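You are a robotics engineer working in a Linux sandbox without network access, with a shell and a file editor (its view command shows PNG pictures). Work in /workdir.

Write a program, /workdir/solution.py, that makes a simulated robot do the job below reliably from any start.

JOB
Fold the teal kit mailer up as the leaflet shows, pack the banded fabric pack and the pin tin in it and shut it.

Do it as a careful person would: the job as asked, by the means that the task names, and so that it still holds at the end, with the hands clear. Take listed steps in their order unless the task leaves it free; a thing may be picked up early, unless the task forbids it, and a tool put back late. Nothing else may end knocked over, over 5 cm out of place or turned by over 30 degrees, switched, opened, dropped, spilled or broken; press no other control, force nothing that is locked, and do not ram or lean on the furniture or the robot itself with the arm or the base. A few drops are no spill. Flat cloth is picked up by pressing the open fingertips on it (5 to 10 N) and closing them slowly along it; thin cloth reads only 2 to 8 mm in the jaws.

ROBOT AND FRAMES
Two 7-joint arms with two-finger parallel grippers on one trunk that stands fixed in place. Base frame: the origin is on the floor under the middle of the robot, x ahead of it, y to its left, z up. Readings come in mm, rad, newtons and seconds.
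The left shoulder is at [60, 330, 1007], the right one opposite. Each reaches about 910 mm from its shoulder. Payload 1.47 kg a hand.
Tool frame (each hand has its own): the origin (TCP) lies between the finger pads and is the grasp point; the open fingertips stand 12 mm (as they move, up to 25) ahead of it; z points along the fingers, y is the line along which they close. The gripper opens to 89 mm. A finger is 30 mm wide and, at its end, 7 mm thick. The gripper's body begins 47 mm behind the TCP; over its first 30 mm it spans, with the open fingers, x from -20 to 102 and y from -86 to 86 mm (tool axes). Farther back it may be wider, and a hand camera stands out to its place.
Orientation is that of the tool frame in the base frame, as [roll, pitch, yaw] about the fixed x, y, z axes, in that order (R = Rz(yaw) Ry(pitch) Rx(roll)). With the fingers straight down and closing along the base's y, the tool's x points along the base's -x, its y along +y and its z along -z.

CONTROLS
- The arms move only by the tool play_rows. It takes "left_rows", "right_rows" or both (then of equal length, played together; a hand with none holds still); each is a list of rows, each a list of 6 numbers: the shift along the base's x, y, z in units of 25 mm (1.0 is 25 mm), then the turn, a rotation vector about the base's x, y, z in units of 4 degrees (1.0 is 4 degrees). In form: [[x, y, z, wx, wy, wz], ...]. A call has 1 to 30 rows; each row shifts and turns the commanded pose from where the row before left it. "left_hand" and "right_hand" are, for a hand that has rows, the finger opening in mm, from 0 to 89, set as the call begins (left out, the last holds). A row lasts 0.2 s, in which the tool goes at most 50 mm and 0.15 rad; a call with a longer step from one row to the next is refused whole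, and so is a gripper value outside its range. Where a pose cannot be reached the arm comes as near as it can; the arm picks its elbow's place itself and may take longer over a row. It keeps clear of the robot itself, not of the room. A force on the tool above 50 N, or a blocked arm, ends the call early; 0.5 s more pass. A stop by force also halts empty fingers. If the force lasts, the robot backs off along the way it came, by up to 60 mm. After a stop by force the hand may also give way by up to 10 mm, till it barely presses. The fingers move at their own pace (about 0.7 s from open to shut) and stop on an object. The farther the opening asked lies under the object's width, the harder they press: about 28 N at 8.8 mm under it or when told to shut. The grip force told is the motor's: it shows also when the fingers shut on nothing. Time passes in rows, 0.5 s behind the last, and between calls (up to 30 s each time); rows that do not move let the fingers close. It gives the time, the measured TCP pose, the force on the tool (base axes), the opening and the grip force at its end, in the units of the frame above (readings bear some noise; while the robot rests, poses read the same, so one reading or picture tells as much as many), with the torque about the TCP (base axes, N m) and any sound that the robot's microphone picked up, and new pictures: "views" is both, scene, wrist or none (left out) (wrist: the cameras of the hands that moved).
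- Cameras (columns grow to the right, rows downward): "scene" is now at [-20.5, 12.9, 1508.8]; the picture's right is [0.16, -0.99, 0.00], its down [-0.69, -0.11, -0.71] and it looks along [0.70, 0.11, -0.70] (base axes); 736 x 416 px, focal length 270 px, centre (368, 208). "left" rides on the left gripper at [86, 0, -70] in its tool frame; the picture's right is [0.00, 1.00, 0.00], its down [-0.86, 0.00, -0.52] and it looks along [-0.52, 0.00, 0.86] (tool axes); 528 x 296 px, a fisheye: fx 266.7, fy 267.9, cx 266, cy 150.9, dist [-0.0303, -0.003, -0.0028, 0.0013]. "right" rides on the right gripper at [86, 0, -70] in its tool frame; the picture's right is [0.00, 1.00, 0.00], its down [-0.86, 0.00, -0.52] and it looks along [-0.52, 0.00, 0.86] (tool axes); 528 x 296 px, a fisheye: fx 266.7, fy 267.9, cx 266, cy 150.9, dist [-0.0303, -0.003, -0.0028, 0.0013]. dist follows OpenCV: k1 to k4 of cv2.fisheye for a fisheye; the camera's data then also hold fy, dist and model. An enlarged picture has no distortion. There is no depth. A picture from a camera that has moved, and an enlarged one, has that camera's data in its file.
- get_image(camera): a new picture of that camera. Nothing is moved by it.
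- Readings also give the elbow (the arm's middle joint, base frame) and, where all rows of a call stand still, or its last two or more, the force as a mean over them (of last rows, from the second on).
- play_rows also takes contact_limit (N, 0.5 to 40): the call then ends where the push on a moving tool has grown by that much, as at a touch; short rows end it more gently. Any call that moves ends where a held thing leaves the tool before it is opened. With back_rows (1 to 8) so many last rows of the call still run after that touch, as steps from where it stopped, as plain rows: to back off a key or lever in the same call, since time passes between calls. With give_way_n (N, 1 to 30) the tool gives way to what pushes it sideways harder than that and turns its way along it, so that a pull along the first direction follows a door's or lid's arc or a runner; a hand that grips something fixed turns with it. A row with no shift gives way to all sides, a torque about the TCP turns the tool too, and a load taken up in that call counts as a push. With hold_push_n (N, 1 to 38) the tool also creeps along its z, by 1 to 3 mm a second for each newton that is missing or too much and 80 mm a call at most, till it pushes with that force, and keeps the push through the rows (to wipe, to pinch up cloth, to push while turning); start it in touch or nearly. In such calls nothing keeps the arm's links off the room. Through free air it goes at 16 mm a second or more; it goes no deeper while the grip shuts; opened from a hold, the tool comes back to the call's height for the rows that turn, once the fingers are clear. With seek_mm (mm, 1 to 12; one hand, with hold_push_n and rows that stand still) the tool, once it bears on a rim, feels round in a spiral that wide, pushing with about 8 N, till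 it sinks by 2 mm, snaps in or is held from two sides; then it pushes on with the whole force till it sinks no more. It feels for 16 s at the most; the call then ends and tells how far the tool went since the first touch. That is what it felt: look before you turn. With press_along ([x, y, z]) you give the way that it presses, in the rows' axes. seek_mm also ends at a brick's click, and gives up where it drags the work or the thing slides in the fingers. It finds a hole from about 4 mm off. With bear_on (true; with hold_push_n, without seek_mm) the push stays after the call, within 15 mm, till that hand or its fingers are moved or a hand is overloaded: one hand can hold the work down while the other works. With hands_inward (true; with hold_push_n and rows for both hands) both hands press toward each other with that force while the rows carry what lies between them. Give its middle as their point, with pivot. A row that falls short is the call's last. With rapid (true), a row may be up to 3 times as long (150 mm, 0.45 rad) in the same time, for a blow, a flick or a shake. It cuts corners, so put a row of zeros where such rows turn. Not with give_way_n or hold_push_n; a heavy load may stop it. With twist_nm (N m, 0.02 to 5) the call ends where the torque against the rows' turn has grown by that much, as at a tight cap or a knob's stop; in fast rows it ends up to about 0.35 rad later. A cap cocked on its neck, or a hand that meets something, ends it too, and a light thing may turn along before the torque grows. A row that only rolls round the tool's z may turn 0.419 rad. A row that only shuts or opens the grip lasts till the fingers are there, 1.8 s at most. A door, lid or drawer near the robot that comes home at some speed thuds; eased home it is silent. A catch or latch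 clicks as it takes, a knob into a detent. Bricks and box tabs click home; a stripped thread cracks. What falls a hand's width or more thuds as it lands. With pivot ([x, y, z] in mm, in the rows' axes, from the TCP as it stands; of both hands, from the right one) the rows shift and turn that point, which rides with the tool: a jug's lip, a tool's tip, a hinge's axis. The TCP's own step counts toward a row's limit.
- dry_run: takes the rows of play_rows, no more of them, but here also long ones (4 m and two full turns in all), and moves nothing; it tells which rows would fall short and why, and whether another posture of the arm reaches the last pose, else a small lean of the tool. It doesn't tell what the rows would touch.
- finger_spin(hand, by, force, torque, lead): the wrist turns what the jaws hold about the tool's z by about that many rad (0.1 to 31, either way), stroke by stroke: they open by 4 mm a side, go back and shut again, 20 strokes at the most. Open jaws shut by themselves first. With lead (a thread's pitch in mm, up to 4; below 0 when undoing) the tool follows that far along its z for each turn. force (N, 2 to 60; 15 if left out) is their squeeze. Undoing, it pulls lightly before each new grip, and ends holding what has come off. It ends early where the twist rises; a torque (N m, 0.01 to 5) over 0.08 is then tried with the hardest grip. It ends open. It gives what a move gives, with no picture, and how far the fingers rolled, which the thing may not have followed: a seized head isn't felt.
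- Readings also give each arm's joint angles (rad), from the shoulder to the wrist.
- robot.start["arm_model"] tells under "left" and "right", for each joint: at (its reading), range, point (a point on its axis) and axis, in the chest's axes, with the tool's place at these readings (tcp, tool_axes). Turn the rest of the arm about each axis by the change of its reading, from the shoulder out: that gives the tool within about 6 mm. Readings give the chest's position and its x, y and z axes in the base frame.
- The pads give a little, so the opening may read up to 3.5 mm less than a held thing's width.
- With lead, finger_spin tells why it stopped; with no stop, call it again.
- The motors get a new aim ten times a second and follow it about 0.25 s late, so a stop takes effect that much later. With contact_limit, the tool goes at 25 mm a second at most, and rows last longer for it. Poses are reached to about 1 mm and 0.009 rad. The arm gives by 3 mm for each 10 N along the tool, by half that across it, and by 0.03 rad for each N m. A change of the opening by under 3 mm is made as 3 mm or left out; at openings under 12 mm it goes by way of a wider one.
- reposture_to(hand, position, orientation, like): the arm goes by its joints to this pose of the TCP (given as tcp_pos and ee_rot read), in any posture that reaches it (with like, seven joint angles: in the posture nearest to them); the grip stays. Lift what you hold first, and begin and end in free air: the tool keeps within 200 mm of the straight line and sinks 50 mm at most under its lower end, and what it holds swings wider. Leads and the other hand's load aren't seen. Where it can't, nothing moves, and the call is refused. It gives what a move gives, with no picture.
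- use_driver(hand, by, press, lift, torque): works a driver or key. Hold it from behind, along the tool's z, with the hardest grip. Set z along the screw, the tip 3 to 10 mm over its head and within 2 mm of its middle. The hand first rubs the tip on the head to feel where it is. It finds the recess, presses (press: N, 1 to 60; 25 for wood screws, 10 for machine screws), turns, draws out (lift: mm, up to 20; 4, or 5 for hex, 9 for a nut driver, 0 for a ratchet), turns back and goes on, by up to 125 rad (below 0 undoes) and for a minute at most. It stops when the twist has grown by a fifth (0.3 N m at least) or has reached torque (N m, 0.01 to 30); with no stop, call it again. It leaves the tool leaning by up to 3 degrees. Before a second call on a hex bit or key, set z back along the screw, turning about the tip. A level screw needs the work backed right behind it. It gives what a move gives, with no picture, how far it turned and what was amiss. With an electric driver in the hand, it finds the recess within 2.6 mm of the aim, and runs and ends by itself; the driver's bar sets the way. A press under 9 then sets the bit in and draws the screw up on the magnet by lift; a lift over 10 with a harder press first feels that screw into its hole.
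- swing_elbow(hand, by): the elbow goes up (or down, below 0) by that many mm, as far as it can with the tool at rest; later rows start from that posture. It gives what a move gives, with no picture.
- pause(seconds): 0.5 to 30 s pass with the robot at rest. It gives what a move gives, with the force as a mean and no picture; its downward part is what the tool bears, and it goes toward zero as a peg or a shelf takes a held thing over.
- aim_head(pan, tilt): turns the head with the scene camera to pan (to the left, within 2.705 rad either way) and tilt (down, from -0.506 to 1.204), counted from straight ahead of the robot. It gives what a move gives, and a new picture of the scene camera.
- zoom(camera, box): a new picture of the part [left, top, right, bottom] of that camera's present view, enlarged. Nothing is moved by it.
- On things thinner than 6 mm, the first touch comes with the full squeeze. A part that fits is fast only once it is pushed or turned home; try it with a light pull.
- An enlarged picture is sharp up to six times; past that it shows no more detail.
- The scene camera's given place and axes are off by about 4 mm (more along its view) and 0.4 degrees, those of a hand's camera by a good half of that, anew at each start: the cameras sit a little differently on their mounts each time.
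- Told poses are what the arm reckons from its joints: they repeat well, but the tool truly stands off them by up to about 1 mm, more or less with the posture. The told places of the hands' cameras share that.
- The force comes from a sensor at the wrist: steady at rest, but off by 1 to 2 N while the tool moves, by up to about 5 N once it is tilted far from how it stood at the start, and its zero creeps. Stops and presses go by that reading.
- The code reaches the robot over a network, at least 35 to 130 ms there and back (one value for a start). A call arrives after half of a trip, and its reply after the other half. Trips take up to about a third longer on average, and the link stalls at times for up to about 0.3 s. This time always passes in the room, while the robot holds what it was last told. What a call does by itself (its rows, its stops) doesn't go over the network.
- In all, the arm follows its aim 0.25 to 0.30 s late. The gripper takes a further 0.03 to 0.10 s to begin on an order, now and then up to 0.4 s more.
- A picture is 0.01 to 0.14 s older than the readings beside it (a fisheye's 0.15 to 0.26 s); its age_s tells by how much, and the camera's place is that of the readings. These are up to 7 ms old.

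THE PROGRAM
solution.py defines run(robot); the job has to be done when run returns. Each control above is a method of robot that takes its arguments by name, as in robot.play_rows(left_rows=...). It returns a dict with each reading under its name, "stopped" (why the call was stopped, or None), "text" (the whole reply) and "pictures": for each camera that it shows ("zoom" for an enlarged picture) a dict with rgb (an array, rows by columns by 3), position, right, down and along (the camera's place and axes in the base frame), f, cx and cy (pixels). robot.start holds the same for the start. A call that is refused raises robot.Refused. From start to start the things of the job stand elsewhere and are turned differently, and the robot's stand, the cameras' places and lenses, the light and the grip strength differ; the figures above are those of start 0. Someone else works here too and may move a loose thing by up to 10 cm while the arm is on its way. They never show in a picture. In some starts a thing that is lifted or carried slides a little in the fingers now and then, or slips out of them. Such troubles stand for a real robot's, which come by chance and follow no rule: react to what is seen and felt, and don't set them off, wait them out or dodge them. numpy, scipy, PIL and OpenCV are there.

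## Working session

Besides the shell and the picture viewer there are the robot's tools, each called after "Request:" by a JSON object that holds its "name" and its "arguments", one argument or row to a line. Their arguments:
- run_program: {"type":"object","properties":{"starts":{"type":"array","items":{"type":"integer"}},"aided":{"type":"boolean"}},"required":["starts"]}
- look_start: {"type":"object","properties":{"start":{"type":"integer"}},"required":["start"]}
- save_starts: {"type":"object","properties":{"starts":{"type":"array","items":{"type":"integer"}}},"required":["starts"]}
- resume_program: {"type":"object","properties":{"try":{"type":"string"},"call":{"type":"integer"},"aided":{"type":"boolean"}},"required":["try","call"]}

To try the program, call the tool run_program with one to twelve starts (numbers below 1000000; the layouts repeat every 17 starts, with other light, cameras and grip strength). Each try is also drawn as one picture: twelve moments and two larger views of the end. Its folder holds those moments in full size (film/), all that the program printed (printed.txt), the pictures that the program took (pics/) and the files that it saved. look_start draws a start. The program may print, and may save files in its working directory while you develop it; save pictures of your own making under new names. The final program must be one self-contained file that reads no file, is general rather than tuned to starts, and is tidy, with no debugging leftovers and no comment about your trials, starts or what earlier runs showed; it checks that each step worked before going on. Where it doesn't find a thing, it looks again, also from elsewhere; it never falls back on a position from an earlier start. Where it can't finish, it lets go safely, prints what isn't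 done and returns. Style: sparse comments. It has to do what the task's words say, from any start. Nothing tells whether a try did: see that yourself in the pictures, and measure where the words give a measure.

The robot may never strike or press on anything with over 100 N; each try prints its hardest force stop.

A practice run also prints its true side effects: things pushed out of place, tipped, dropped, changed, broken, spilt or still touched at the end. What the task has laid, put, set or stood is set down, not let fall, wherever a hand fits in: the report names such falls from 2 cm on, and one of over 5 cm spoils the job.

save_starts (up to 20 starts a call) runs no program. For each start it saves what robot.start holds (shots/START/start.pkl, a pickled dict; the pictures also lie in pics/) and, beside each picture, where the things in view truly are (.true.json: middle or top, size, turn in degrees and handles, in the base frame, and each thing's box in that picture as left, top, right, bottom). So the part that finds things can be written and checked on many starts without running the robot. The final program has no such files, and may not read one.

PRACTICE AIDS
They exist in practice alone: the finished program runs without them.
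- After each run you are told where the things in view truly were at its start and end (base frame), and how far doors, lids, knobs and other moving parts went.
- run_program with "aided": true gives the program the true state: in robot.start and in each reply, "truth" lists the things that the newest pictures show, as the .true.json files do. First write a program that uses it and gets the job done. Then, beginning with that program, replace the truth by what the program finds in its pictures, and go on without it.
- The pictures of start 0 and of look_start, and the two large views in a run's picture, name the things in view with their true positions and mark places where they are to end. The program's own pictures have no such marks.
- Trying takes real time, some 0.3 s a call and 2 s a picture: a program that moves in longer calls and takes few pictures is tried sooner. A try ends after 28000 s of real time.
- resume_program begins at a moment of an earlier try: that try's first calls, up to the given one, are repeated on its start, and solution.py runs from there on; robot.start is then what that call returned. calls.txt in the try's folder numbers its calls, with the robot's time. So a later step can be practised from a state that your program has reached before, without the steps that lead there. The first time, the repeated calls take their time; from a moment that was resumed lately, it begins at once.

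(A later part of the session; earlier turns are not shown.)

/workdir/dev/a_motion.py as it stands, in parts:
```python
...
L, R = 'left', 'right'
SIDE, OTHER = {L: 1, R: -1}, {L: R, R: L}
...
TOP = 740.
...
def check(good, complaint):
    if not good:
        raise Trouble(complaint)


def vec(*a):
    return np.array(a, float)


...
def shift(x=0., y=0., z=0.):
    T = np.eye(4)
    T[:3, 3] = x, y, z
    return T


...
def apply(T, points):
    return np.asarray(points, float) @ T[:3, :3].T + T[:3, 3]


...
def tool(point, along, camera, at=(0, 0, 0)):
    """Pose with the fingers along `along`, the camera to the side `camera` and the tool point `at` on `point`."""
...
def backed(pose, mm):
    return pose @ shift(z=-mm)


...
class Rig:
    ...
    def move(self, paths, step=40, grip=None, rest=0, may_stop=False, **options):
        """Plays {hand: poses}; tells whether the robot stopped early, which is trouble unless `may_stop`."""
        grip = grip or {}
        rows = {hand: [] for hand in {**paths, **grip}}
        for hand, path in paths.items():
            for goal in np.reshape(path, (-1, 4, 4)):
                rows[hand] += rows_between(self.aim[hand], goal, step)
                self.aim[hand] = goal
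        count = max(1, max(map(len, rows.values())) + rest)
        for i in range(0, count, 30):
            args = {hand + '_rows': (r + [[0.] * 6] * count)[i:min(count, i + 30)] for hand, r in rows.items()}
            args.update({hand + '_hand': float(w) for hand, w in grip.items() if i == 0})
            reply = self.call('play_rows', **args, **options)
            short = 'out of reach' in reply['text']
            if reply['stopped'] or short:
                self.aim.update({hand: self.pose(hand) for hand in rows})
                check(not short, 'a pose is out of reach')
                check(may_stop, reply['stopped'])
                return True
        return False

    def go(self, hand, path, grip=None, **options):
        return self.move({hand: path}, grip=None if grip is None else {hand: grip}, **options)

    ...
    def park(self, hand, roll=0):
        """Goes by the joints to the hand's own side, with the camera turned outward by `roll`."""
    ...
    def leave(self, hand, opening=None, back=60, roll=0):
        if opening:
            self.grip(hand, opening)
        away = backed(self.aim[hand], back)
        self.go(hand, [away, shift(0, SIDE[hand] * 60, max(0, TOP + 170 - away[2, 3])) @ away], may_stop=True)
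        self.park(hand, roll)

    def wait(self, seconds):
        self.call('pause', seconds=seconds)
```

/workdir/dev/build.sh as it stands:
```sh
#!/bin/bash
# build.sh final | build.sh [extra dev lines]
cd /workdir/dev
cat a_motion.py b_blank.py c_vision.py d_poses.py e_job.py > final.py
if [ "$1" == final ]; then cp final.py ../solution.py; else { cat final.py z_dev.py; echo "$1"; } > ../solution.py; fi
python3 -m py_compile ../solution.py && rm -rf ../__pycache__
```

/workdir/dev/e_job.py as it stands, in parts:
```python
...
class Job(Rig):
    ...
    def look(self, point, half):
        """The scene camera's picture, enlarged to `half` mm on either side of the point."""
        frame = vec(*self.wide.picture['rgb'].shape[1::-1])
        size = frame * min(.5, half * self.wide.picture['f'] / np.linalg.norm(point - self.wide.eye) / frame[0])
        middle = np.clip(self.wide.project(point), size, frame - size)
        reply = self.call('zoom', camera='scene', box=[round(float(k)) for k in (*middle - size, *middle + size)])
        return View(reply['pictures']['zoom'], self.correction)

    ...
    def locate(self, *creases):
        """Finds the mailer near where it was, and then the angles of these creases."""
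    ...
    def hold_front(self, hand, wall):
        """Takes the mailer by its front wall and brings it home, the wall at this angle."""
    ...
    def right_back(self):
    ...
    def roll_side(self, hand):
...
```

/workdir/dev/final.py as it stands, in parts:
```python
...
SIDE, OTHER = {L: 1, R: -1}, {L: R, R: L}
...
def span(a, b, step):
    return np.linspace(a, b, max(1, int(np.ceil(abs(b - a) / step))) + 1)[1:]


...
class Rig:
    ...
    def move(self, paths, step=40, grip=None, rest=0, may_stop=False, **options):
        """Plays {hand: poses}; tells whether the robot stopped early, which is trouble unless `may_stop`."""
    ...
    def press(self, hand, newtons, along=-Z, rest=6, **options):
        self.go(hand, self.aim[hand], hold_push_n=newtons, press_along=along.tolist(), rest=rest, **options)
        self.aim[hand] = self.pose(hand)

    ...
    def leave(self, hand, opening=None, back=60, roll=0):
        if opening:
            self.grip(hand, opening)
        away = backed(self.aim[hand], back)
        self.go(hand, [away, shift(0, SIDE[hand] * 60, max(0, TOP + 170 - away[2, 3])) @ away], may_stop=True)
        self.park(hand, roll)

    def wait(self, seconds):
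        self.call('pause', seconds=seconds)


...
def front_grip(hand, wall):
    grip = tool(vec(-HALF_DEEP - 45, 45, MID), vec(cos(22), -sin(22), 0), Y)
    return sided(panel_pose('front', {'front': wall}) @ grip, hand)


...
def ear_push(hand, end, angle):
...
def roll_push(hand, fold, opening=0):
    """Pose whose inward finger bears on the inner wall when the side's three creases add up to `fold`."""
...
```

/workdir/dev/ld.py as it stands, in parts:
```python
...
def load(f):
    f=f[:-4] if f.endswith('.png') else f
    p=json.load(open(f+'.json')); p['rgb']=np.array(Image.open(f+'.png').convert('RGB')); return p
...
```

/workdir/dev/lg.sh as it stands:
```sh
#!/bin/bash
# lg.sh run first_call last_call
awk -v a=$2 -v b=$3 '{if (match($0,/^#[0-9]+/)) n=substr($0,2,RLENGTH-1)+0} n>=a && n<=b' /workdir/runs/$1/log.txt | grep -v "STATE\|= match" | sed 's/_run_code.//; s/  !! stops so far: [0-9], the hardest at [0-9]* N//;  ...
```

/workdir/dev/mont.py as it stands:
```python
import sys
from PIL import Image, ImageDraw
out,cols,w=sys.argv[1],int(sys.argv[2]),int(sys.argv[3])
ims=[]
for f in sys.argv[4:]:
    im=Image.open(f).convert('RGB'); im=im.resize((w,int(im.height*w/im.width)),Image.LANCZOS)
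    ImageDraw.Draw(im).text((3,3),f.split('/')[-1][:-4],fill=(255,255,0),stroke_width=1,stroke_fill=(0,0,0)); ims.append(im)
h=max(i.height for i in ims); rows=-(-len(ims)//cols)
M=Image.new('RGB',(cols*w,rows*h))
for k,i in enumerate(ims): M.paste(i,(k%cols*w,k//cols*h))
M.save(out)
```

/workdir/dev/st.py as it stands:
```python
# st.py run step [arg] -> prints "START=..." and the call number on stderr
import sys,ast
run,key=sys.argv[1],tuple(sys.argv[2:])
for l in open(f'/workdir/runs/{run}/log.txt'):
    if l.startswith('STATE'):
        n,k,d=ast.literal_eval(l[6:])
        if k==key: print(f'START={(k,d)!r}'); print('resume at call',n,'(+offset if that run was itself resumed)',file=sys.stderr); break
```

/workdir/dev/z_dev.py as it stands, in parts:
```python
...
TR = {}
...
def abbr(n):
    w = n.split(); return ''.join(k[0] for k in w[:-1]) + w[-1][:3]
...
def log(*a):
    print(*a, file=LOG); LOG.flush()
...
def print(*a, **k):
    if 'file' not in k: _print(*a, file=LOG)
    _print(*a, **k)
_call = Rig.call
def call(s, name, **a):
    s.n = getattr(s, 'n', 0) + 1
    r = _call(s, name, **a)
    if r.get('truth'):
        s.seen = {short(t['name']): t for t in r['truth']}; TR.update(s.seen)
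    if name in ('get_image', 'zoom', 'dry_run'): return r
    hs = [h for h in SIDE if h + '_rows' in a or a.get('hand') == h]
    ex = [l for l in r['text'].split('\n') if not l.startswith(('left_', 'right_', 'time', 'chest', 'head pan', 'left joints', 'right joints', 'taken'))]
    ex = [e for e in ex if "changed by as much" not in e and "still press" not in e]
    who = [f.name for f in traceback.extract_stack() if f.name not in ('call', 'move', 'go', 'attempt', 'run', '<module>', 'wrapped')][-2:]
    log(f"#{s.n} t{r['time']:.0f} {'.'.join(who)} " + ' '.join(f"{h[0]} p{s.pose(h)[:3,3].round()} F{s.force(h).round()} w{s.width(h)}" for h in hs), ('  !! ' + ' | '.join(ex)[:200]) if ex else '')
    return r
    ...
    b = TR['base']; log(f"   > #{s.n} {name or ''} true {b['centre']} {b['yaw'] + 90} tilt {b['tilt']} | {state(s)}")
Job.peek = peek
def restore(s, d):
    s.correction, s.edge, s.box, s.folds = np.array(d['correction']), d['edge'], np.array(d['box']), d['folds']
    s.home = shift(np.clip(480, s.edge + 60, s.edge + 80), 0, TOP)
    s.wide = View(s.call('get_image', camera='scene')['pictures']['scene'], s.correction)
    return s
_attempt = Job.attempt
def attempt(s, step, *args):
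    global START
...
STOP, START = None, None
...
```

View /workdir/runs/049_start7/film.png

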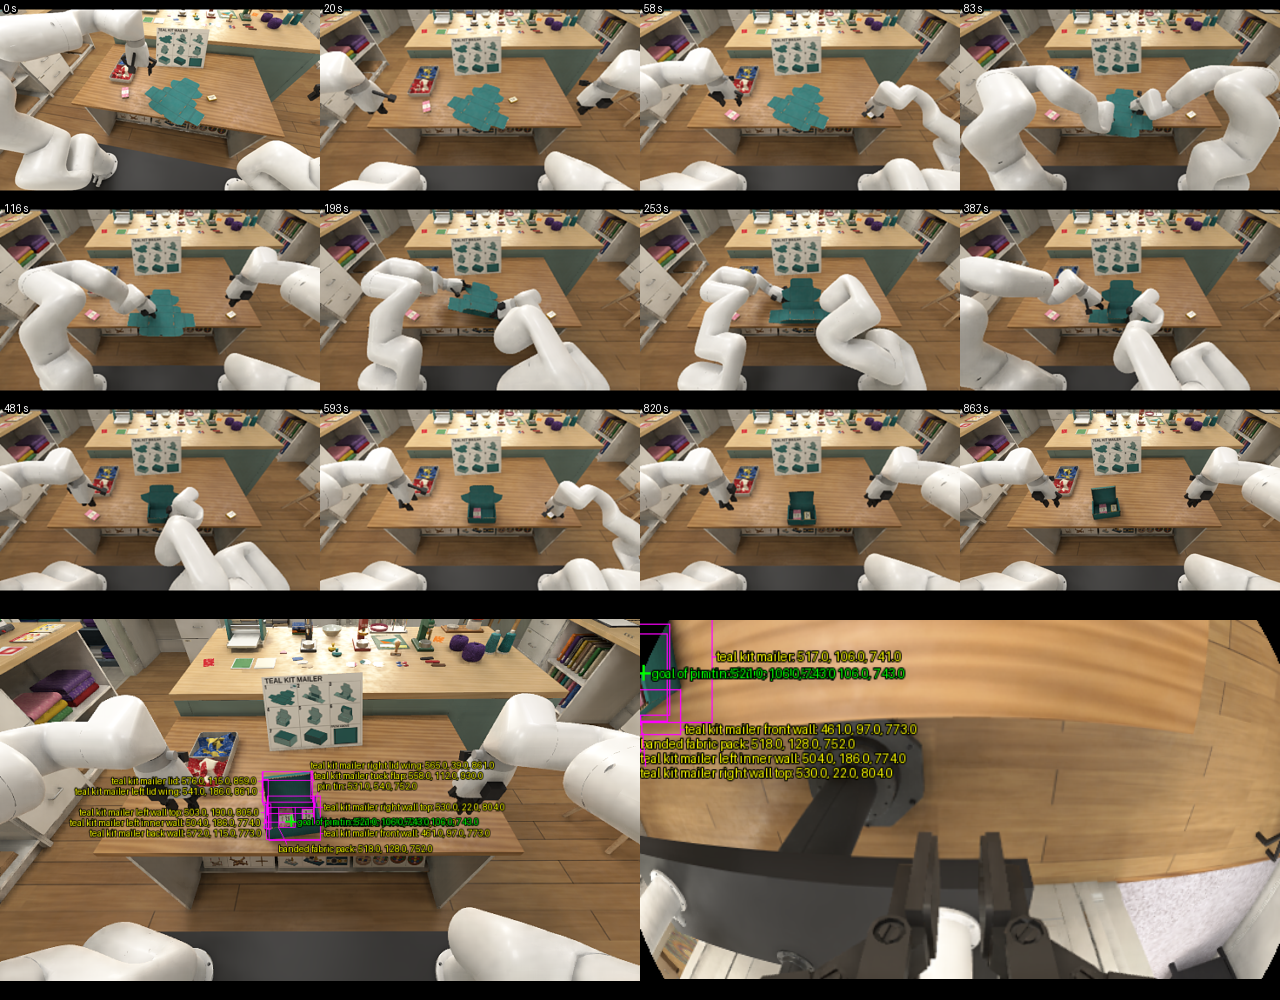

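```bash
cd /workdir/dev; ./lg.sh 049_start2 221 272 | grep "> #\|Trouble\|l p\[4[67]"| head -30; for s in 1 2 3 5 6 7 10 12 14 15 16 21; do echo "$s: $(./lg.sh 049_start$s 0 999 | grep -B1 'roll_side.press' | grep -v '^--' | sed 's/^#[0-9]* t[0-9]* roll_side//; s/.press/P/; s/!! heard: click, click/CLICK/; s/!! stopped.*/ST/; s/ [lr] p//; s/ F//' | grep -v '^ *\[.*w0.0 *$' | tr '\n' ' ')"; done
```

```text
 > #223 box [477 8] 0.4 err [-2 9] 0.4 est fro=82 | lbear=80 lfear=81 linn=64 lout=50 ltop=41 rbear=80 rfear=80
#233 t547 roll_side l p[475 109 875] F[-1 0 0] w0.0 
#234 t548 roll_side l p[465 131 861] F[-1 0 0] w54.3 
#235 t551 roll_side l p[473 75 827] F[-3 3 6] w55.9 
#236 t553 roll_side l p[478 67 813] F[-2 0 9] w54.7 
Trouble: the left wall does not roll over
#242 t566 let_go.leave l p[478 145 908] F[-1 0 0] w56.6 
 > #249 box [478 -4.8] -0.4 err [-1 4.2] -0.4 est fro=82 | lbear=78 lfear=81 linn=64 lout=39 ltop=40 rbear=80 rfear=80
#259 t600 roll_side l p[475 110 875] F[0 0 0] w0.0 
#260 t602 roll_side l p[466 131 861] F[-1 0 0] w53.6 
#261 t604 roll_side l p[474 76 827] F[-4 2 5] w55.1 
#262 t607 roll_side l p[478 70 811] F[-3 3 6] w55.5 
Trouble: the left wall does not roll over
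#268 t619 let_go.leave l p[477 144 908] F[-1 0 0] w55.1 
1: [477 86 779][2 0 2] w9.2  P[478 86 778][-7 7 32] w9.2  P[477 83 830][-7 5 24] w0.0 CLICK [478 -85 780][1 0 3] w9.2  P[478 -84 780][-7 -11 32] w9.2  P[478 -82 828][-5 -6 25] w0.0 CLICK 
2: [478 85 779][-1 2 0] w9.1  P[479 83 778][-9 10 32] w9.1  P[478 82 832][-8 5 23] w0.0  
3: [476 86 779][1 2 -1] w9.2  P[478 86 771][-7 10 30] w9.2  P[477 82 829][-8 5 25] w0.0 CLICK | stops so far: 2, the hardest at 50 N [477 -85 780][1 -1 2] w9.2  P[478 -84 776][-5 -10 30] w9.7 CLICK | stops so far: 2, the hardest at 50 N P[477 -82 829][-5 -6 26] w0.0  
5: [477 86 780][0 1 2] w9.2  P[480 85 768][-6 9 33] w9.2 CLICK P[476 82 829][-8 6 25] w0.0  [477 -85 780][0 -2 3] w9.2  P[477 -85 779][-6 -10 32] w9.7 CLICK P[477 -82 829][-5 -6 25] w0.0  
6: [477 85 779][0 2 1] w9.2  P[479 84 769][-5 10 28] w9.2 CLICK P[477 82 829][-8 5 25] w0.0  [476 -86 780][0 0 3] w9.2  P[478 -85 770][-4 -9 29] w9.2 CLICK P[476 -83 829][-6 -7 25] w0.0  
7: [478 85 779][1 2 0] w9.1  P[478 84 779][-8 10 31] w9.1  P[477 82 830][-8 7 23] w0.0 CLICK [478 -84 781][0 0 3] w9.1  P[478 -84 780][-6 -10 32] w9.1  P[477 -83 829][-6 -6 25] w0.0 CLICK 
10: [478 84 780][1 -2 4] w9.2  P[478 84 780][-9 6 32] w9.2  P[478 82 830][-7 4 23] w0.0 CLICK | stops so far: 1, the hardest at 50 N [479 -85 780][0 -2 2] w9.2  P[480 -85 771][-3 -10 28] w9.2 CLICK | stops so far: 1, the hardest at 50 N P[480 -82 830][-4 -6 24] w0.0  
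12: [478 86 780][0 2 3] w9.2  P[480 85 771][-6 10 30] w9.2 CLICK P[477 82 829][-8 4 25] w0.0  [478 -85 780][0 -3 3] w9.2  P[479 -85 775][-6 -10 31] w9.2 CLICK P[478 -82 829][-4 -5 25] w0.0  
14: [478 85 779][0 2 0] w9.2  P[478 84 778][-9 12 33] w9.2  P[477 82 830][-9 4 25] w0.0 CLICK [477 -86 780][1 -3 3] w9.2  P[478 -85 779][-6 -12 31] w9.6 CLICK P[478 -83 829][-5 -6 26] w0.0  
15: [478 84 779][1 0 0] w9.2  P[478 84 778][-9 8 31] w9.2 CLICK P[477 81 829][-8 6 25] w0.0  [478 -85 780][2 -2 2] w9.2  P[479 -85 779][-6 -11 32] w9.7 CLICK P[478 -82 829][-4 -5 25] w0.0  
16: [477 86 780][-1 2 3] w9.2  P[478 86 777][-9 11 31] w9.2 CLICK P[478 82 829][-8 7 24] w0.0  [478 -85 780][2 -2 3] w9.2  P[478 -84 780][-5 -11 32] w9.2  P[478 -83 829][-4 -4 24] w0.0 CLICK 
21: [476 86 780][-1 2 3] w9.2  P[477 86 776][-10 12 34] w9.7 CLICK | stops so far: 1, the hardest at 50 N P[476 82 829][-8 4 25] w0.0  [476 -86 780][0 -2 4] w9.2  P[478 -86 768][-4 -12 31] w9.7 CLICK | stops so far: 1, the hardest at 50 N P[476 -83 829][-4 -6 25] w0.0  
```

```bash
cd /workdir/dev; python3 - <<'E'
p='a_motion.py'; s=open(p).read()
s=s.replace("""            short = 'out of reach' in reply['text']
            if reply['stopped'] or short:
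                self.aim.update({hand: self.pose(hand) for hand in rows})
                check(not short, 'a pose is out of reach')
                check(may_stop, reply['stopped'])
                return True
""","""            if reply['stopped'] or 'out of reach' in reply['text']:
                self.aim.update({hand: self.pose(hand) for hand in rows})
                check(may_stop, reply['stopped'] or 'a pose is out of reach')
                return True
""")
s=s.replace("""        away = backed(self.aim[hand], back)
        self.go(hand, [away, shift(0, SIDE[hand] * 60, max(0, TOP + 170 - away[2, 3])) @ away], may_stop=True)
        self.park(hand, roll)
""","""        away = backed(self.aim[hand], back)
        above = shift(0, SIDE[hand] * 60, max(0, TOP + 170 - away[2, 3])) @ away
        aside = tool(vec(400, 360 * SIDE[hand], TOP + 240), -Z, X)
        aside[:3, :3] = Rotation.align_vectors([-Z], [away[:3, 2]])[0].as_matrix() @ away[:3, :3]
        for pose in (away, above, aside):
            self.go(hand, pose, may_stop=True)
        self.park(hand, roll)
""")
open(p,'w').write(s)
p='z_dev.py'; s=open(p).read()
s=s.replace("""    log(f"#{s.n} t{r['time']:.0f}""","""    if name == 'reposture_to':
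        dq = np.array(r[a['hand'] + '_joint angles']) - q0[a['hand']]
        if abs(dq[:6]).max() > .8: ex.append(f"dq {dq} from {p0[a['hand']]}")
    log(f"#{s.n} t{r['time']:.0f}""")
s=s.replace("""    r = _call(s, name, **a)
""","""    q0 = {h: np.array(s.now[h + '_joint angles']) for h in SIDE}; p0 = {h: s.pose(h)[:3, 3].round() for h in SIDE}
    r = _call(s, name, **a)
""")
s=s.replace("Job.peek = peek","""Job.peek = peek
def full(s, name='', pts=((-56, 20, 40), (56, 20, 50), (0, 84, 64)), half=25):
    seen = {}
    for p in pts:
        s.look(apply(s.box, p), half); seen.update(s.seen)
    s.seen = seen; b = TR.get('base', {})
    log(f"   > #{s.n} {name} {b.get('centre')} {b.get('yaw', 0) + 90} | " + ' '.join(f"{abbr(n)}={t['now']:.1f}" for n, t in sorted(seen.items()) if 'now' in t))
Job.full = full""")
open(p,'w').write(s)
E
python3 -c "
import scipy; print(scipy.__version__)
from scipy.spatial.transform import Rotation as R
print(R.align_vectors([[0,0,-1]],[[.6,0,-.8]])[0].as_rotvec(), R.align_vectors([[0,0,-1]],[[0,0,-1.]])[0].as_rotvec())
import pickle,glob; print([k for k in pickle.load(open(glob.glob('/workdir/shots/*/start.pkl')[0],'rb'))])"
S=$(python3 st.py 049_start2 roll_side left); echo "$S" > /tmp/s2.txt
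./build.sh "$S
def run(robot):
    s = restore(Job(robot), START[1]); hand = L; box = s.box = s.home
    s.aim[L] = box @ roll_push(L, 250, 31)
    s.full('before')
    s.go(hand, box @ roll_push(hand, 270, 10), grip=0, step=3, rest=4, may_stop=True); s.full('pinched')
    s.press(hand, 32, rest=12, may_stop=True); s.full('pressed'); s.peek('a', cam='left'); s.peek('b', cam='right')
    s.grip(hand, 24); s.full('opened')
    s.ease({hand: 75 * Z}); s.full('up'); s.peek('c', 100, at=(0, 70, 30))
    top = box @ sided(tool(vec(0, 84, HIGH + CARD), -Z, -X, tip(0) * Z), hand)
    s.go(hand, shift(z=18) @ top, grip=0, rest=3)
    s.go(hand, shift(z=4) @ top, step=7); s.full('over')
    s.press(hand, 25, rest=9); s.full('seat'); s.peek('d', cam='left')
    s.ease({hand: 50 * Z}); s.full('end')
"
```

```text
1.16.1
[0.         0.64350111 0.        ] [0. 0. 0.]
['stopped', 'text', 'time', 'left_tcp_pos', 'left_ee_rot', 'left_wrist_force', 'left_wrist_torque', 'left_gripper_width', 'left_gripper_force', 'left_joint angles', 'left_elbow', 'right_tcp_pos', 'right_ee_rot', 'right_wrist_force', 'right_wrist_torque', 'right_gripper_width', 'right_gripper_force', 'right_joint angles', 'right_elbow', 'chest position', 'chest axes', 'head pan, tilt', 'pictures', 'arm_model']resume at call 182 (+offset if that run was itself resumed)
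```

Request:
{"name": "resume_program", "arguments": {
  "try": "049_start2",
  "call": 201,
  "aided": true
}}

```text
start 2: the program ran to its end; ended at 504 s after 37 calls; force stops 0; side effects: kit box front is still touched; picture: runs/050_start2/film.png
truly, at the start (base frame, mm): teal kit mailer middle [534.0, -6.0, 741.0], turned -121.0 degrees; banded fabric pack middle [571.0, 269.0, 749.0], turned -20.0 degrees; teal kit mailer inside top [538.0, -8.0, 743.0], turned -121.0 degrees; pin tin middle [629.0, -307.0, 749.0], turned -73.0 degrees; teal kit mailer left front ear middle [516.0, 133.0, 741.0], turned to -0.0 degrees (shut 90.0, open 0.0); teal kit mailer right inner wall middle [437.0, -168.0, 741.0], turned to 0.0 degrees (shut 90.0, open 0.0); teal kit mailer right wall top middle [455.0, -139.0, 741.0], turned to 0.0 degrees (shut 90.0, open 0.0); teal kit mailer front wall middle [459.0, 39.0, 741.0], turned to 0.0 degrees (shut 90.0, open 0.0); teal kit mailer right outer wall middle [472.0, -109.0, 741.0], turned to -0.0 degrees (shut 90.0, open 0.0); teal kit mailer right back ear middle [552.0, -145.0, 741.0], turned to 0.0 degrees (shut 90.0, open 0.0); teal kit mailer left outer wall middle [596.0, 97.0, 741.0], turned to -0.0 degrees (shut 90.0, open 0.0); teal kit mailer left wall top middle [614.0, 127.0, 741.0], turned to 0.0 degrees (shut 90.0, open 0.0); teal kit mailer right front ear middle [403.0, -56.0, 741.0], turned to -0.0 degrees (shut 90.0, open 0.0); teal kit mailer left inner wall middle [631.0, 156.0, 741.0], turned to 0.0 degrees (shut 90.0, open 0.0); teal kit mailer right lid wing middle [633.0, -182.0, 741.0], turned to 0.0 degrees (shut 90.0, open 0.0); teal kit mailer back wall middle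 [610.0, -51.0, 741.0], turned to -0.0 degrees (shut 90.0, open 0.0)
truly, at the end (base frame, mm): teal kit mailer middle [479.0, -1.0, 742.0], turned -90.0 degrees; banded fabric pack middle [479.0, 469.0, 749.0], turned -120.0 degrees; teal kit mailer inside top [483.0, -1.0, 743.0], turned -90.0 degrees; pin tin middle [477.0, -470.0, 749.0], turned -60.0 degrees; teal kit mailer front wall middle [421.0, -1.0, 773.0], turned to 87.9 degrees (shut 90.0, open 0.0); teal kit mailer right front ear middle [446.0, -90.0, 773.0], turned to 80.5 degrees (shut 90.0, open 0.0); teal kit mailer left wall top middle [479.0, 85.0, 805.0], turned to 85.2 degrees (shut 90.0, open 0.0); teal kit mailer left lid wing middle [539.0, 100.0, 860.0], turned to 1.2 degrees (shut 90.0, open 0.0); teal kit mailer left inner wall middle [479.0, 81.0, 774.0], turned to 94.1 degrees (shut 90.0, open 0.0); teal kit mailer left outer wall middle [479.0, 88.0, 773.0], turned to 89.6 degrees (shut 90.0, open 0.0); teal kit mailer left front ear middle [446.0, 84.0, 773.0], turned to 89.5 degrees (shut 90.0, open 0.0); teal kit mailer left back ear middle [511.0, 84.0, 773.0], turned to 89.5 degrees (shut 90.0, open 0.0); teal kit mailer right back ear middle [512.0, -90.0, 773.0], turned to 80.5 degrees (shut 90.0, open 0.0); teal kit mailer lid middle [540.0, -1.0, 860.0], turned to 0.1 degrees (shut 90.0, open 0.0); teal kit mailer right outer wall middle [478.0, -121.0, 742.0], turned to 0.4 degrees (shut 90.0, open 0.0); teal kit mailer back wall middle [536.0, -1.0, 773.0], turned to 87.7 degrees (shut 90.0, open 0.0)
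truly, parts that move: teal kit mailer left front ear turns from 90 (shut) to 0 (open) degrees: -0 at the start, -5.3 to 155 on the way, 89.5 at the end; teal kit mailer right inner wall turns from 90 (shut) to 0 (open) degrees: 0 at the start, 0 to 3.4 on the way, 0.5 at the end; teal kit mailer right wall top turns from 90 (shut) to 0 (open) degrees: 0 at the start, -0.6 to 3.9 on the way, 0.6 at the end; teal kit mailer front wall turns from 90 (shut) to 0 (open) degrees: 0 at the start, 0 to 137.4 on the way, 87.9 at the end; teal kit mailer right outer wall turns from 90 (shut) to 0 (open) degrees: -0 at the start, -0.3 to 2.3 on the way, 0.4 at the end; teal kit mailer right back ear turns from 90 (shut) to 0 (open) degrees: 0 at the start, -40.1 to 154.3 on the way, 80.5 at the end; teal kit mailer left outer wall turns from 90 (shut) to 0 (open) degrees: -0 at the start, -0.1 to 90.4 on the way, 89.6 at the end; teal kit mailer left wall top turns from 90 (shut) to 0 (open) degrees: 0 at the start, 0 to 85.2 on the way, 85.2 at the end
```

```bash
cd /workdir/dev; ./lg.sh 050_start2 0 99 220; ls ../runs/050_start2; python3 mont.py /tmp/m.png 2 700 ../runs/050_start2/{a,b,c,d}.png
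```

```text
 > #4 before [479.0, 0.0, 742.0] 0.0 | bac=82.9 fro=87.6 lbear=89.5 lfear=89.5 linn=81.4 lout=89.9 ltop=76.7 lwin=1.2 lid=0.2 rbear=80.5 rfear=80.5 rout=0.4
#5 t487 _run_module_as_main.l p[479 85 779] F[-1 2 0] w9.1 
 > #8 pinched [479.0, -1.0, 742.0] 0.0 | bac=83.0 fro=87.5 lbear=89.5 lfear=89.6 linn=110.0 lout=90.0 ltop=70.1 lwin=1.2 rbear=80.5 rfear=80.5 rout=0.4 rtop=0.6
#9 t491 press l p[479 83 778] F[-10 10 32] w9.1 
 > #12 pressed [479.0, -2.0, 742.0] -1.0 | bac=83.0 fro=87.6 lbear=89.9 lfear=89.8 linn=108.3 lout=90.3 ltop=71.8 lwin=1.2 rbear=80.5 rfear=80.5 rout=0.4 rtop=0.6
 > #13 a true [479.0, -2.0, 742.0] -1.0 tilt 0 | bac=83 fro=88 linn=108 ltop=72 rbear=80 rfear=80
 > #14 b true [479.0, -2.0, 742.0] -1.0 tilt 0 | bac=83 fro=88 linn=108 ltop=72 rbear=80 rfear=80
#15 t494 grip l p[479 84 778] F[-1 0 0] w23.9 
 > #18 opened [479.0, -1.0, 742.0] 0.0 | bac=83.0 fro=87.5 lbear=89.5 lfear=89.5 linn=107.4 lout=89.8 ltop=71.6 lwin=1.2 rbear=80.5 rfear=80.5 rout=0.4 rtop=0.6
#19 t496 ease l p[478 85 838] F[-1 0 0] w24.3 
 > #22 up [479.0, -1.0, 742.0] 0.0 | bac=83.0 fro=87.5 lbear=89.5 lfear=89.5 linn=107.4 lout=89.8 ltop=71.6 lwin=1.2 lid=0.2 rbear=80.5 rfear=80.5 rout=0.4
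 > #23 c true [479.0, -1.0, 742.0] 0.0 tilt 0 | bac=83 fro=88 linn=107 ltop=72 rbear=80 rfear=80
#24 t498 _run_module_as_main.l p[478 83 849] F[-1 0 0] w0.0 
#25 t499 _run_module_as_main.l p[478 83 835] F[-1 0 1] w0.0 
 > #28 over [479.0, -1.0, 742.0] 0.0 | bac=83.0 fro=87.5 lbear=89.5 lfear=89.5 linn=107.4 lout=89.8 ltop=71.6 lwin=1.2 lid=0.2 rbear=80.5 rfear=80.5 rout=0.4
#29 t502 press l p[478 81 830] F[-9 5 25] w0.0 !! heard: click, click
 > #32 seat [479.0, -1.0, 742.0] 0.0 | bac=83.7 fro=87.7 lbear=90.2 lfear=90.1 linn=95.7 lout=90.4 ltop=84.6 lwin=1.2 lid=0.2 rbear=80.5 rfear=80.5 rout=0.4
 > #33 d true [479.0, -1.0, 741.0] 0.0 tilt 0 | bac=84 fro=88 linn=96 ltop=85 rbear=80 rfear=80
#34 t504 ease l p[478 83 869] F[-1 0 0] w0.0 
 > #37 end [479.0, -1.0, 742.0] 0.0 | bac=87.7 fro=87.9 lbear=89.5 lfear=89.5 linn=94.1 lout=89.6 ltop=85.2 lwin=1.2 lid=0.1 rbear=80.5 rfear=80.5 rout=0.4
a.png
b.png
c.png
calls.txt
d.png
film
film.png
log.txt
pics
printed.txt
solution.py
```

View /tmp/m.png

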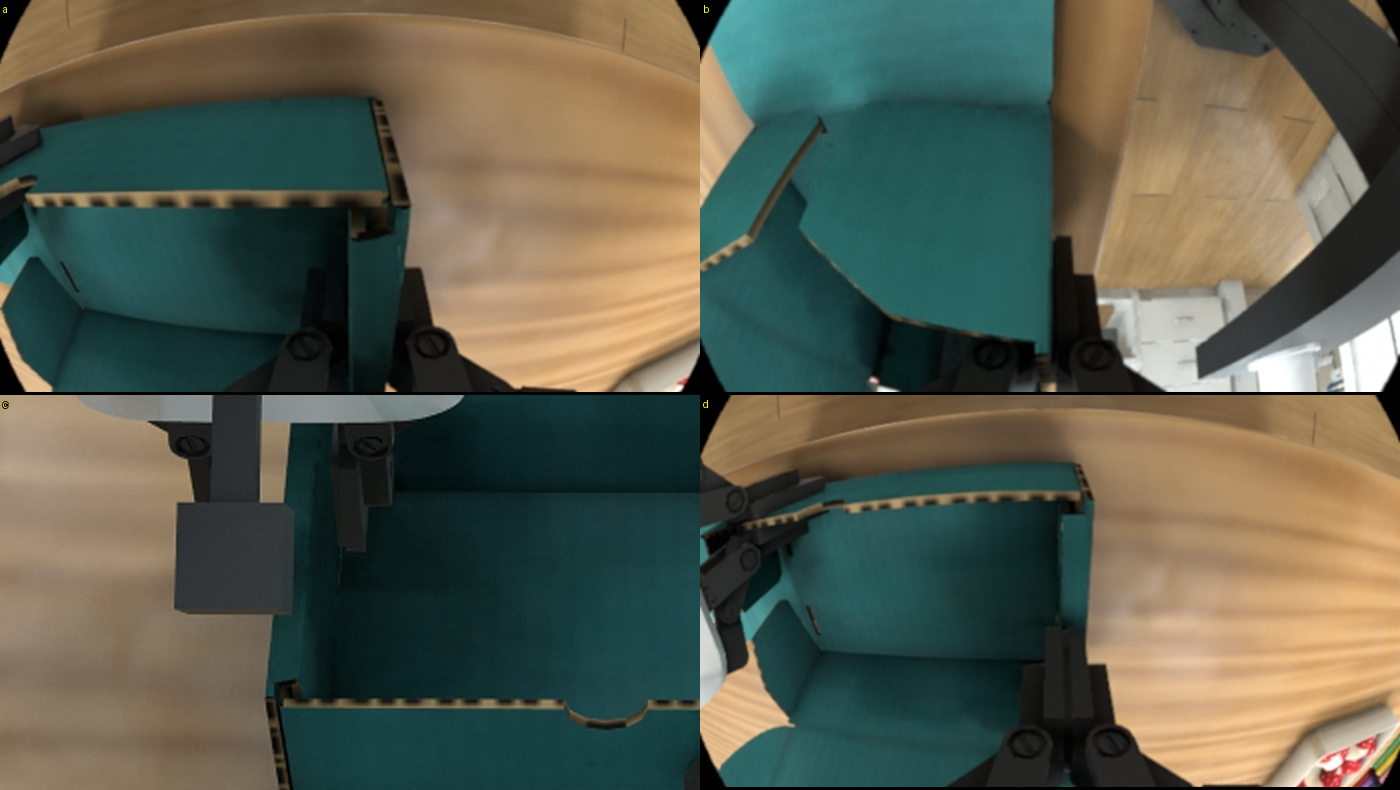

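```bash
cd /workdir/dev; python3 st.py 049_start2 fold_ears left > /tmp/s2e.txt; cat > exp1.py <<'E'
def run(robot):
    s = restore(Job(robot), START[1]); hand = L
    box, ears = s.home, {f'{hand} back ear': 'back', f'{hand} front ear': 'front'}
    s.park(hand, 140)
    s.hold_front(OTHER[hand], 86)
    for name, end in ears.items():
        first = -35 if end == 'back' else -18
        start = box @ ear_push(hand, end, first)
        s.go(hand, [backed(start, 130), backed(start, 50)], grip=0)
        s.go(hand, start, step=20)
        s.go(hand, [box @ ear_push(hand, end, a) for a in span(first, 163, 9)], step=12, rest=3)
        s.full('max', ((-56, 60, 40), (56, 60, 50)))
        s.wait(4 if end == 'back' else 1)
        s.go(hand, [box @ ear_push(hand, end, a) for a in span(163, 110, 15)], step=12)
        s.go(hand, shift(0, SIDE[hand] * 30, 90) @ s.aim[hand], step=20)
        s.folds[name] = 85
    s.leave(hand)
    s.leave(OTHER[hand], 40, roll=90)
    s.locate('front', 'back', *ears)
    s.right_back()
    F = lambda n: s.full(n, ((56, 20, 50), (0, 84, 64)))
    box, holder, near = s.home, OTHER[hand], shift(s.edge + 8, 0, TOP)
    s.park(hand, -100)
    hold = s.hold_front(holder, 88); F('held')
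    s.go(holder, near @ front_grip(holder, 88), step=15)
    start, out = near @ roll_push(hand, -5), shift(y=SIDE[hand] * 50)
    s.go(hand, [shift(z=120) @ out @ start, out @ start], grip=0)
    s.go(hand, start, step=20)
    s.go(hand, [near @ roll_push(hand, a) for a in span(-5, 20, 6)], step=15)
    s.move({holder: hold, hand: box @ roll_push(hand, 20)}, step=15); F('20')
    s.go(hand, [box @ roll_push(hand, a) for a in span(20, 60, 7)], step=15); F('60')
    s.go(hand, [box @ roll_push(hand, a) for a in span(60, 92, 7)], step=15); F('92')
    s.go(hand, box @ roll_push(hand, 92, 54), grip=54, step=10)
    s.go(hand, [box @ roll_push(hand, a, 54) for a in span(92, 140, 8)], step=10); F('140')
    s.go(hand, [box @ roll_push(hand, a, 54) for a in span(140, 180, 8)], step=10); F('180')
    for fold, opening in ((205, 52), (225, 47), (240, 40), (250, 31)):
        s.go(hand, box @ roll_push(hand, fold, opening), grip=opening, step=4, may_stop=True); F(str(fold))
    s.go(hand, box @ roll_push(hand, 270, 10), grip=0, step=3, rest=4, may_stop=True); F('pinched')
    s.press(hand, 32, rest=12, may_stop=True); F('pressed')
E
./build.sh "$(cat /tmp/s2e.txt exp1.py)"
```

```text
resume at call 143 (+offset if that run was itself resumed)
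```

Request:
{"name": "resume_program", "arguments": {
  "try": "049_start2",
  "call": 143,
  "aided": true
}}

```text
start 2: the program ran to its end; ended at 505 s after 99 calls; force stops 0; side effects: kit box front is still touched; kit box left side is still touched; kit box left inner is still touched; picture: runs/051_start2/film.png
truly, at the start (base frame, mm): teal kit mailer middle [534.0, -6.0, 741.0], turned -121.0 degrees; banded fabric pack middle [571.0, 269.0, 749.0], turned -20.0 degrees; teal kit mailer inside top [538.0, -8.0, 743.0], turned -121.0 degrees; pin tin middle [629.0, -307.0, 749.0], turned -73.0 degrees; teal kit mailer left front ear middle [516.0, 133.0, 741.0], turned to -0.0 degrees (shut 90.0, open 0.0); teal kit mailer right inner wall middle [437.0, -168.0, 741.0], turned to 0.0 degrees (shut 90.0, open 0.0); teal kit mailer right wall top middle [455.0, -139.0, 741.0], turned to 0.0 degrees (shut 90.0, open 0.0); teal kit mailer front wall middle [459.0, 39.0, 741.0], turned to 0.0 degrees (shut 90.0, open 0.0); teal kit mailer right outer wall middle [472.0, -109.0, 741.0], turned to -0.0 degrees (shut 90.0, open 0.0); teal kit mailer right back ear middle [552.0, -145.0, 741.0], turned to 0.0 degrees (shut 90.0, open 0.0); teal kit mailer left outer wall middle [596.0, 97.0, 741.0], turned to -0.0 degrees (shut 90.0, open 0.0); teal kit mailer left wall top middle [614.0, 127.0, 741.0], turned to 0.0 degrees (shut 90.0, open 0.0); teal kit mailer right front ear middle [403.0, -56.0, 741.0], turned to -0.0 degrees (shut 90.0, open 0.0); teal kit mailer left inner wall middle [631.0, 156.0, 741.0], turned to 0.0 degrees (shut 90.0, open 0.0); teal kit mailer right lid wing middle [633.0, -182.0, 741.0], turned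 to 0.0 degrees (shut 90.0, open 0.0); teal kit mailer back wall middle [610.0, -51.0, 741.0], turned to -0.0 degrees (shut 90.0, open 0.0)
truly, at the end (base frame, mm): teal kit mailer middle [479.0, -2.0, 742.0], turned -90.0 degrees; banded fabric pack middle [479.0, 469.0, 749.0], turned -120.0 degrees; teal kit mailer inside top [483.0, -2.0, 743.0], turned -90.0 degrees; pin tin middle [477.0, -470.0, 749.0], turned -60.0 degrees; teal kit mailer left inner wall middle [479.0, 80.0, 775.0], turned to 101.3 degrees (shut 90.0, open 0.0); teal kit mailer left outer wall middle [479.0, 86.0, 773.0], turned to 90.3 degrees (shut 90.0, open 0.0); teal kit mailer left wall top middle [479.0, 83.0, 805.0], turned to 79.0 degrees (shut 90.0, open 0.0); teal kit mailer left front ear middle [447.0, 83.0, 773.0], turned to 89.9 degrees (shut 90.0, open 0.0); teal kit mailer left back ear middle [513.0, 83.0, 773.0], turned to 89.9 degrees (shut 90.0, open 0.0); teal kit mailer front wall middle [421.0, -2.0, 773.0], turned to 87.6 degrees (shut 90.0, open 0.0); teal kit mailer right front ear middle [445.0, -91.0, 773.0], turned to 80.5 degrees (shut 90.0, open 0.0); teal kit mailer right back ear middle [512.0, -91.0, 774.0], turned to 80.5 degrees (shut 90.0, open 0.0); teal kit mailer back wall middle [538.0, -2.0, 773.0], turned to 85.9 degrees (shut 90.0, open 0.0); teal kit mailer right outer wall middle [478.0, -122.0, 743.0], turned to 0.4 degrees (shut 90.0, open 0.0); teal kit mailer left lid wing middle [544.0, 98.0, 859.0], turned to 1.2 degrees (shut 90.0, open 0.0); teal kit mailer right wall top middle [478.0, -157.0, 743.0], turned to 0.6 degrees (shut 90.0, open 0.0)
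truly, parts that move: teal kit mailer left front ear turns from 90 (shut) to 0 (open) degrees: -0 at the start, -5.3 to 163.7 on the way, 89.9 at the end; teal kit mailer right inner wall turns from 90 (shut) to 0 (open) degrees: 0 at the start, 0 to 3.4 on the way, 0.5 at the end; teal kit mailer right wall top turns from 90 (shut) to 0 (open) degrees: 0 at the start, -0.6 to 3.9 on the way, 0.6 at the end; teal kit mailer front wall turns from 90 (shut) to 0 (open) degrees: 0 at the start, 0 to 137.4 on the way, 87.6 at the end; teal kit mailer right outer wall turns from 90 (shut) to 0 (open) degrees: -0 at the start, -0.3 to 2.3 on the way, 0.4 at the end; teal kit mailer right back ear turns from 90 (shut) to 0 (open) degrees: 0 at the start, -40.1 to 154.3 on the way, 80.5 at the end; teal kit mailer left outer wall turns from 90 (shut) to 0 (open) degrees: -0 at the start, -0.1 to 90.5 on the way, 90.3 at the end; teal kit mailer left wall top turns from 90 (shut) to 0 (open) degrees: 0 at the start, 0 to 98 on the way, 79 at the end
```

```bash
cd /workdir/dev; ./lg.sh 051_start2 0 199 200 | grep "> #\|!!"
```

```text
#3 t377 hold_front.park r p[401 -360 980] F[0 0 0] w0.0 !! dq [-1.1 -0.6 0.8 -0.1 0.7 0.4 0.9] from [400 -360 980]
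 > #4 box [477 -0.5] -0.2 err [-1 0.5] -0.2 est fro=82 | lbear=-21 rbear=81 rfear=81
 > #13 max [480.0, -1.0, 742.0] 0.0 | bac=76.7 fro=85.7 lbear=159.1 lfear=-0.9 linn=-0.0 lout=0.2 ltop=-0.0 lwin=1.3 lid=0.3 rbear=80.6 rfear=80.6 rout=0.2
 > #21 max [479.0, -1.0, 742.0] 0.0 | bac=77.3 fro=85.9 lbear=92.8 lfear=163.7 linn=-0.0 lout=0.2 ltop=-0.0 lwin=1.3 rbear=80.6 rfear=80.6 rout=0.2 rtop=0.6
 > #34 box [478.5 0 ] 0.0 err [-0.5 1 ] 0.0 est fro=82 bac=78 lbear=94 lfear=93 | lbear=93 lfear=91 rbear=81 rfear=81
 > #36 box [478.5 0 ] 0.0 err [-0.5 1 ] 0.0 est bac=78 | lbear=93 lfear=91 rbear=81 rfear=81
 > #38 box [478.5 0 ] 0.0 err [-0.5 1 ] 0.0 est fro=82 | lbear=93 lfear=91 rbear=81 rfear=81
#46 t455 right_back.park l p[400 360 980] F[-1 0 0] w0.0 !! dq [0.2 -1.4 0 1 -1.3 -0.8 0.8] from [576 207 875]
 > #52 box [478 0] -0.2 err [-1 0] -0.2 est bac=88 | lbear=93 lfear=91 rbear=81 rfear=81
 > #55 box [478 0] -0.2 err [-1 0] -0.2 est fro=82 | lbear=93 lfear=91 rbear=81 rfear=81
 > #61 held [479.0, -1.0, 742.0] 0.0 | bac=86.5 fro=87.6 lbear=92.8 lfear=91.3 lout=0.1 lid=0.3 rbear=80.6 rfear=80.5 rinn=0.5 rout=0.2 rtop=0.6 rwin=0.7
 > #68 20 [479.0, -1.0, 742.0] 0.0 | bac=84.5 fro=87.4 lbear=92.7 lfear=91.3 linn=7.2 lout=14.1 ltop=8.0 lid=0.3 rbear=80.5 rfear=80.5 rout=0.3 rtop=0.6
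 > #71 60 [479.0, -2.0, 742.0] 0.0 | bac=84.4 fro=87.3 lbear=92.7 lfear=91.3 linn=5.7 lout=53.8 ltop=6.4 lwin=1.2 rbear=80.5 rfear=80.5 rout=0.4 rtop=0.6
 > #74 92 [479.0, -2.0, 742.0] 0.0 | bac=84.4 fro=87.3 lbear=92.7 lfear=91.3 linn=5.1 lout=84.9 ltop=5.7 lwin=1.2 rbear=80.5 rfear=80.5 rout=0.4 rtop=0.6
 > #78 140 [479.0, -2.0, 742.0] 0.0 | bac=84.4 fro=87.4 lbear=92.7 lfear=91.3 linn=13.4 lout=90.5 ltop=33.1 lwin=1.2 lid=0.3 rbear=80.5 rfear=80.5 rout=0.4
 > #81 180 [479.0, -1.0, 742.0] 0.0 | bac=84.4 fro=87.4 lbear=92.7 lfear=91.3 linn=11.7 lout=90.4 ltop=72.2 lwin=1.2 lid=0.3 rbear=80.5 rfear=80.5 rout=0.4
 > #84 205 [479.0, -1.0, 742.0] 0.0 | bac=84.6 fro=87.5 lbear=92.6 lfear=91.3 linn=17.7 lout=90.4 ltop=92.2 lwin=1.2 lid=0.3 rbear=80.5 rfear=80.5 rout=0.4
 > #87 225 [479.0, -1.0, 742.0] 0.0 | bac=85.3 fro=87.5 lbear=92.0 lfear=91.3 linn=35.9 lout=90.3 ltop=95.0 lwin=1.2 lid=0.2 rbear=80.5 rfear=80.5 rout=0.4
 > #90 240 [479.0, -1.0, 742.0] 0.0 | bac=85.8 fro=87.6 lbear=89.5 lfear=91.2 linn=49.0 lout=89.3 ltop=97.9 lwin=1.2 lid=0.2 rbear=80.5 rfear=80.5 rout=0.4
 > #93 250 [478.0, -1.0, 742.0] 0.0 | bac=85.9 fro=87.8 lbear=89.4 lfear=90.5 linn=60.4 lout=89.3 ltop=98.0 lwin=1.2 lid=0.2 rbear=80.5 rfear=80.5 rout=0.4
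 > #96 pinched [479.0, -2.0, 742.0] 0.0 | bac=85.9 fro=87.6 lbear=89.6 lfear=89.6 linn=108.0 lout=90.0 ltop=72.2 lwin=1.2 rbear=80.5 rfear=80.5 rout=0.4 rtop=0.6
 > #99 pressed [479.0, -2.0, 742.0] 0.0 | bac=85.9 fro=87.6 lbear=89.9 lfear=89.9 linn=101.4 lout=90.3 ltop=79.0 lwin=1.2 rbear=80.5 rfear=80.5 rout=0.4 rtop=0.6
```

```bash
cd /workdir/dev
./lg.sh 049_start5 24 42 | grep "> #\|Trou"; ./lg.sh 049_start6 260 278 | grep "> #\|Trou"; ./lg.sh 049_start7 262 292 | grep "> #\|Trou"; for s in 1 2 3 5 6 7 10 12 14 15 16 21; do echo "$s: $(grep -c 'slide_blank l' ../runs/049_start$s/log.txt) $(grep 'match pink\|match label' ../runs/049_start$s/log.txt | awk '{print $(NF-1)}' | tr '\n' ' ')"; done; sed -n 1,60p clear.py
```

```text
 > #27 pin tin [611.1 -330.3] -90.4 err [0.1 -0.3] 0.6
 > #29 pin tin [611.1 -330.3] -90.4 err [0.1 -0.3] 0.6
Trouble: the pin tin is not in the fingers
 > #42 pin tin [547.3 -270.2] -79.4 err [0.3 -1.2] 0.6
 > #262 fabric pack [473.9 467.8] 60.8 err [-2.1 -1.2] 0.8
 > #264 fabric pack [473.9 467.3] 60.8 err [-2.1 -1.7] 0.8
Trouble: stopped in row 5 (left hand): the force on the tool changed by as much as was asked
 > #276 fabric pack [494.2 420.4] 69.6 err [-1.8 -0.6] 0.6
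 > #278 fabric pack [494.2 420.9] 69.6 err [-1.8 -0.1] 0.6
 > #264 pin tin [477.4 -470.6] -59.4 err [0.4 -0.6] 0.6
 > #268 box [475.5 -0.6] 0.0 err [-1.5 0.4] 0.0 est | linn=90 ltop=89 rinn=88 rtop=92
Trouble: stopped in row 6 (right hand): the held thing left the tool
 > #280 pin tin [466.6 -379.1] -54.4 err [0.6 -1.1] -0.4
 > #282 pin tin [466.6 -379.1] -54.4 err [0.6 -1.1] -0.4
 > #286 box [475.5 -0.7] 0.0 err [-1.5 0.3] 0.0 est | linn=90 ltop=89 rinn=88 rtop=92
1: 9 0.373 0.474 0.478 0.431 0.698 0.714 0.338 0.384 0.416 0.389 0.600 0.610 
2: 9 0.471 0.584 0.565 0.425 0.612 0.631 
3: 15 0.366 0.434 0.440 0.498 0.739 0.759 0.330 0.402 0.445 0.426 0.661 0.679 
5: 15 0.412 0.502 0.519 0.468 0.718 0.736 0.448 0.590 0.623 0.389 0.462 0.492 0.382 0.586 0.610 
6: 15 0.377 0.457 0.480 0.389 0.500 0.521 0.338 0.391 0.419 0.368 0.455 0.476 0.386 0.604 0.630 
7: 6 0.339 0.410 0.399 0.414 0.539 0.566 0.351 0.421 0.415 0.419 0.616 0.643 0.362 0.528 0.553 
10: 12 0.445 0.530 0.517 0.458 0.711 0.756 0.467 0.530 0.543 0.416 0.668 0.683 
12: 9 0.314 0.359 0.360 0.394 0.647 0.688 0.300 0.333 0.374 0.357 0.564 0.576 
14: 30 0.395 0.472 0.458 0.441 0.625 0.643 0.350 0.403 0.416 0.438 0.660 0.674 
15: 15 0.375 0.501 0.491 0.473 0.676 0.702 0.379 0.426 0.451 0.425 0.639 0.662 
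16: 9 0.377 0.424 0.422 0.473 0.705 0.714 0.380 0.432 0.460 0.365 0.613 0.629 
21: 24 0.318 0.373 0.379 0.417 0.679 0.712 0.299 0.356 0.401 0.394 0.603 0.641 
from core import *
import pickle
np.set_printoptions(precision=1, suppress=True, linewidth=200)
class Arm:
    def __init__(self, start, hand):
        m, chest = start['arm_model'][hand], np.array(start['chest position'])
        self.at, self.range = np.array(m['at']), np.array(m['range'])
        self.points, self.axes = np.array(m['point']) + chest, np.array(m['axis'])
        self.tool = shift(*(m['tcp'] + chest))
        self.tool[:3, :3] = np.array(m['tool_axes']).T
        self.easy = vec(.3 * SIDE[hand], .4, -.6 * SIDE[hand], 1.9, 0, 1., 0)

    def forward(self, q):
        T, points, axes = np.eye(4), [], []
        for p, a, d in zip(self.points, self.axes, q - self.at):
            points.append(apply(T, p))
            axes.append(T[:3, :3] @ a)
            T = T @ turn(a, np.degrees(d), p)
        return T @ self.tool, np.array(points), np.array(axes)

    def solve(self, goal, q, relax=0):
        for i in range(relax + 25):
            T, points, axes = self.forward(q)
            e = np.r_[(goal - T)[:3, 3] / 300, rotvec(goal[:3, :3] @ T[:3, :3].T)]
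            if i >= relax and np.linalg.norm(e) < 5e-4:
                break
            J = np.vstack([np.cross(axes, T[:3, 3] - points).T / 300, axes.T])
            K = J.T @ inv(J @ J.T + 1e-4 * np.eye(6))
            d = K @ e
            if i < relax:
                d += .3 * (np.eye(7) - K @ J) @ ((self.easy - q) * vec(1, 1, 1, 0, 1, .3, .1))
            q = np.clip(q + d * min(1, .3 / np.abs(d).max()), self.range[:, 0] + .03, self.range[:, 1] - .03)
        return q, np.linalg.norm(e)

    def follow(self, q, path):
        """Least room to a joint's end along the path; below 0 where it is out of reach."""
        room = 1.
        for goal in path:
            q, e = self.solve(goal, q)
            room = min(room, (q - self.range[:, 0]).min(), (self.range[:, 1] - q).min(), 1 - 200 * e)
        return room

    def posture(self, path):
        found = []
        for roll in (0, 2, -2):
            q, e = self.solve(path[0], np.r_[self.easy[:6], roll], 30)
            cost = np.linalg.norm((q - self.easy) * vec(1, 1, 1, 0, 1, .3, .2))
            found.append((cost - 10 * min(.5, self.follow(q, path)), q))
        return min(found, key=lambda f: f[0])[1]


def dense(start, path, step=60, angle=.2):
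    out = []
    for goal in path:
        n, d, w = between(start, goal, step, angle)
        for _ in range(n):
            start = start.copy()
            start[:3, :3] = cv2.Rodrigues(w)[0] @ start[:3, :3]
            start[:3, 3] += d
            out.append(start)
```

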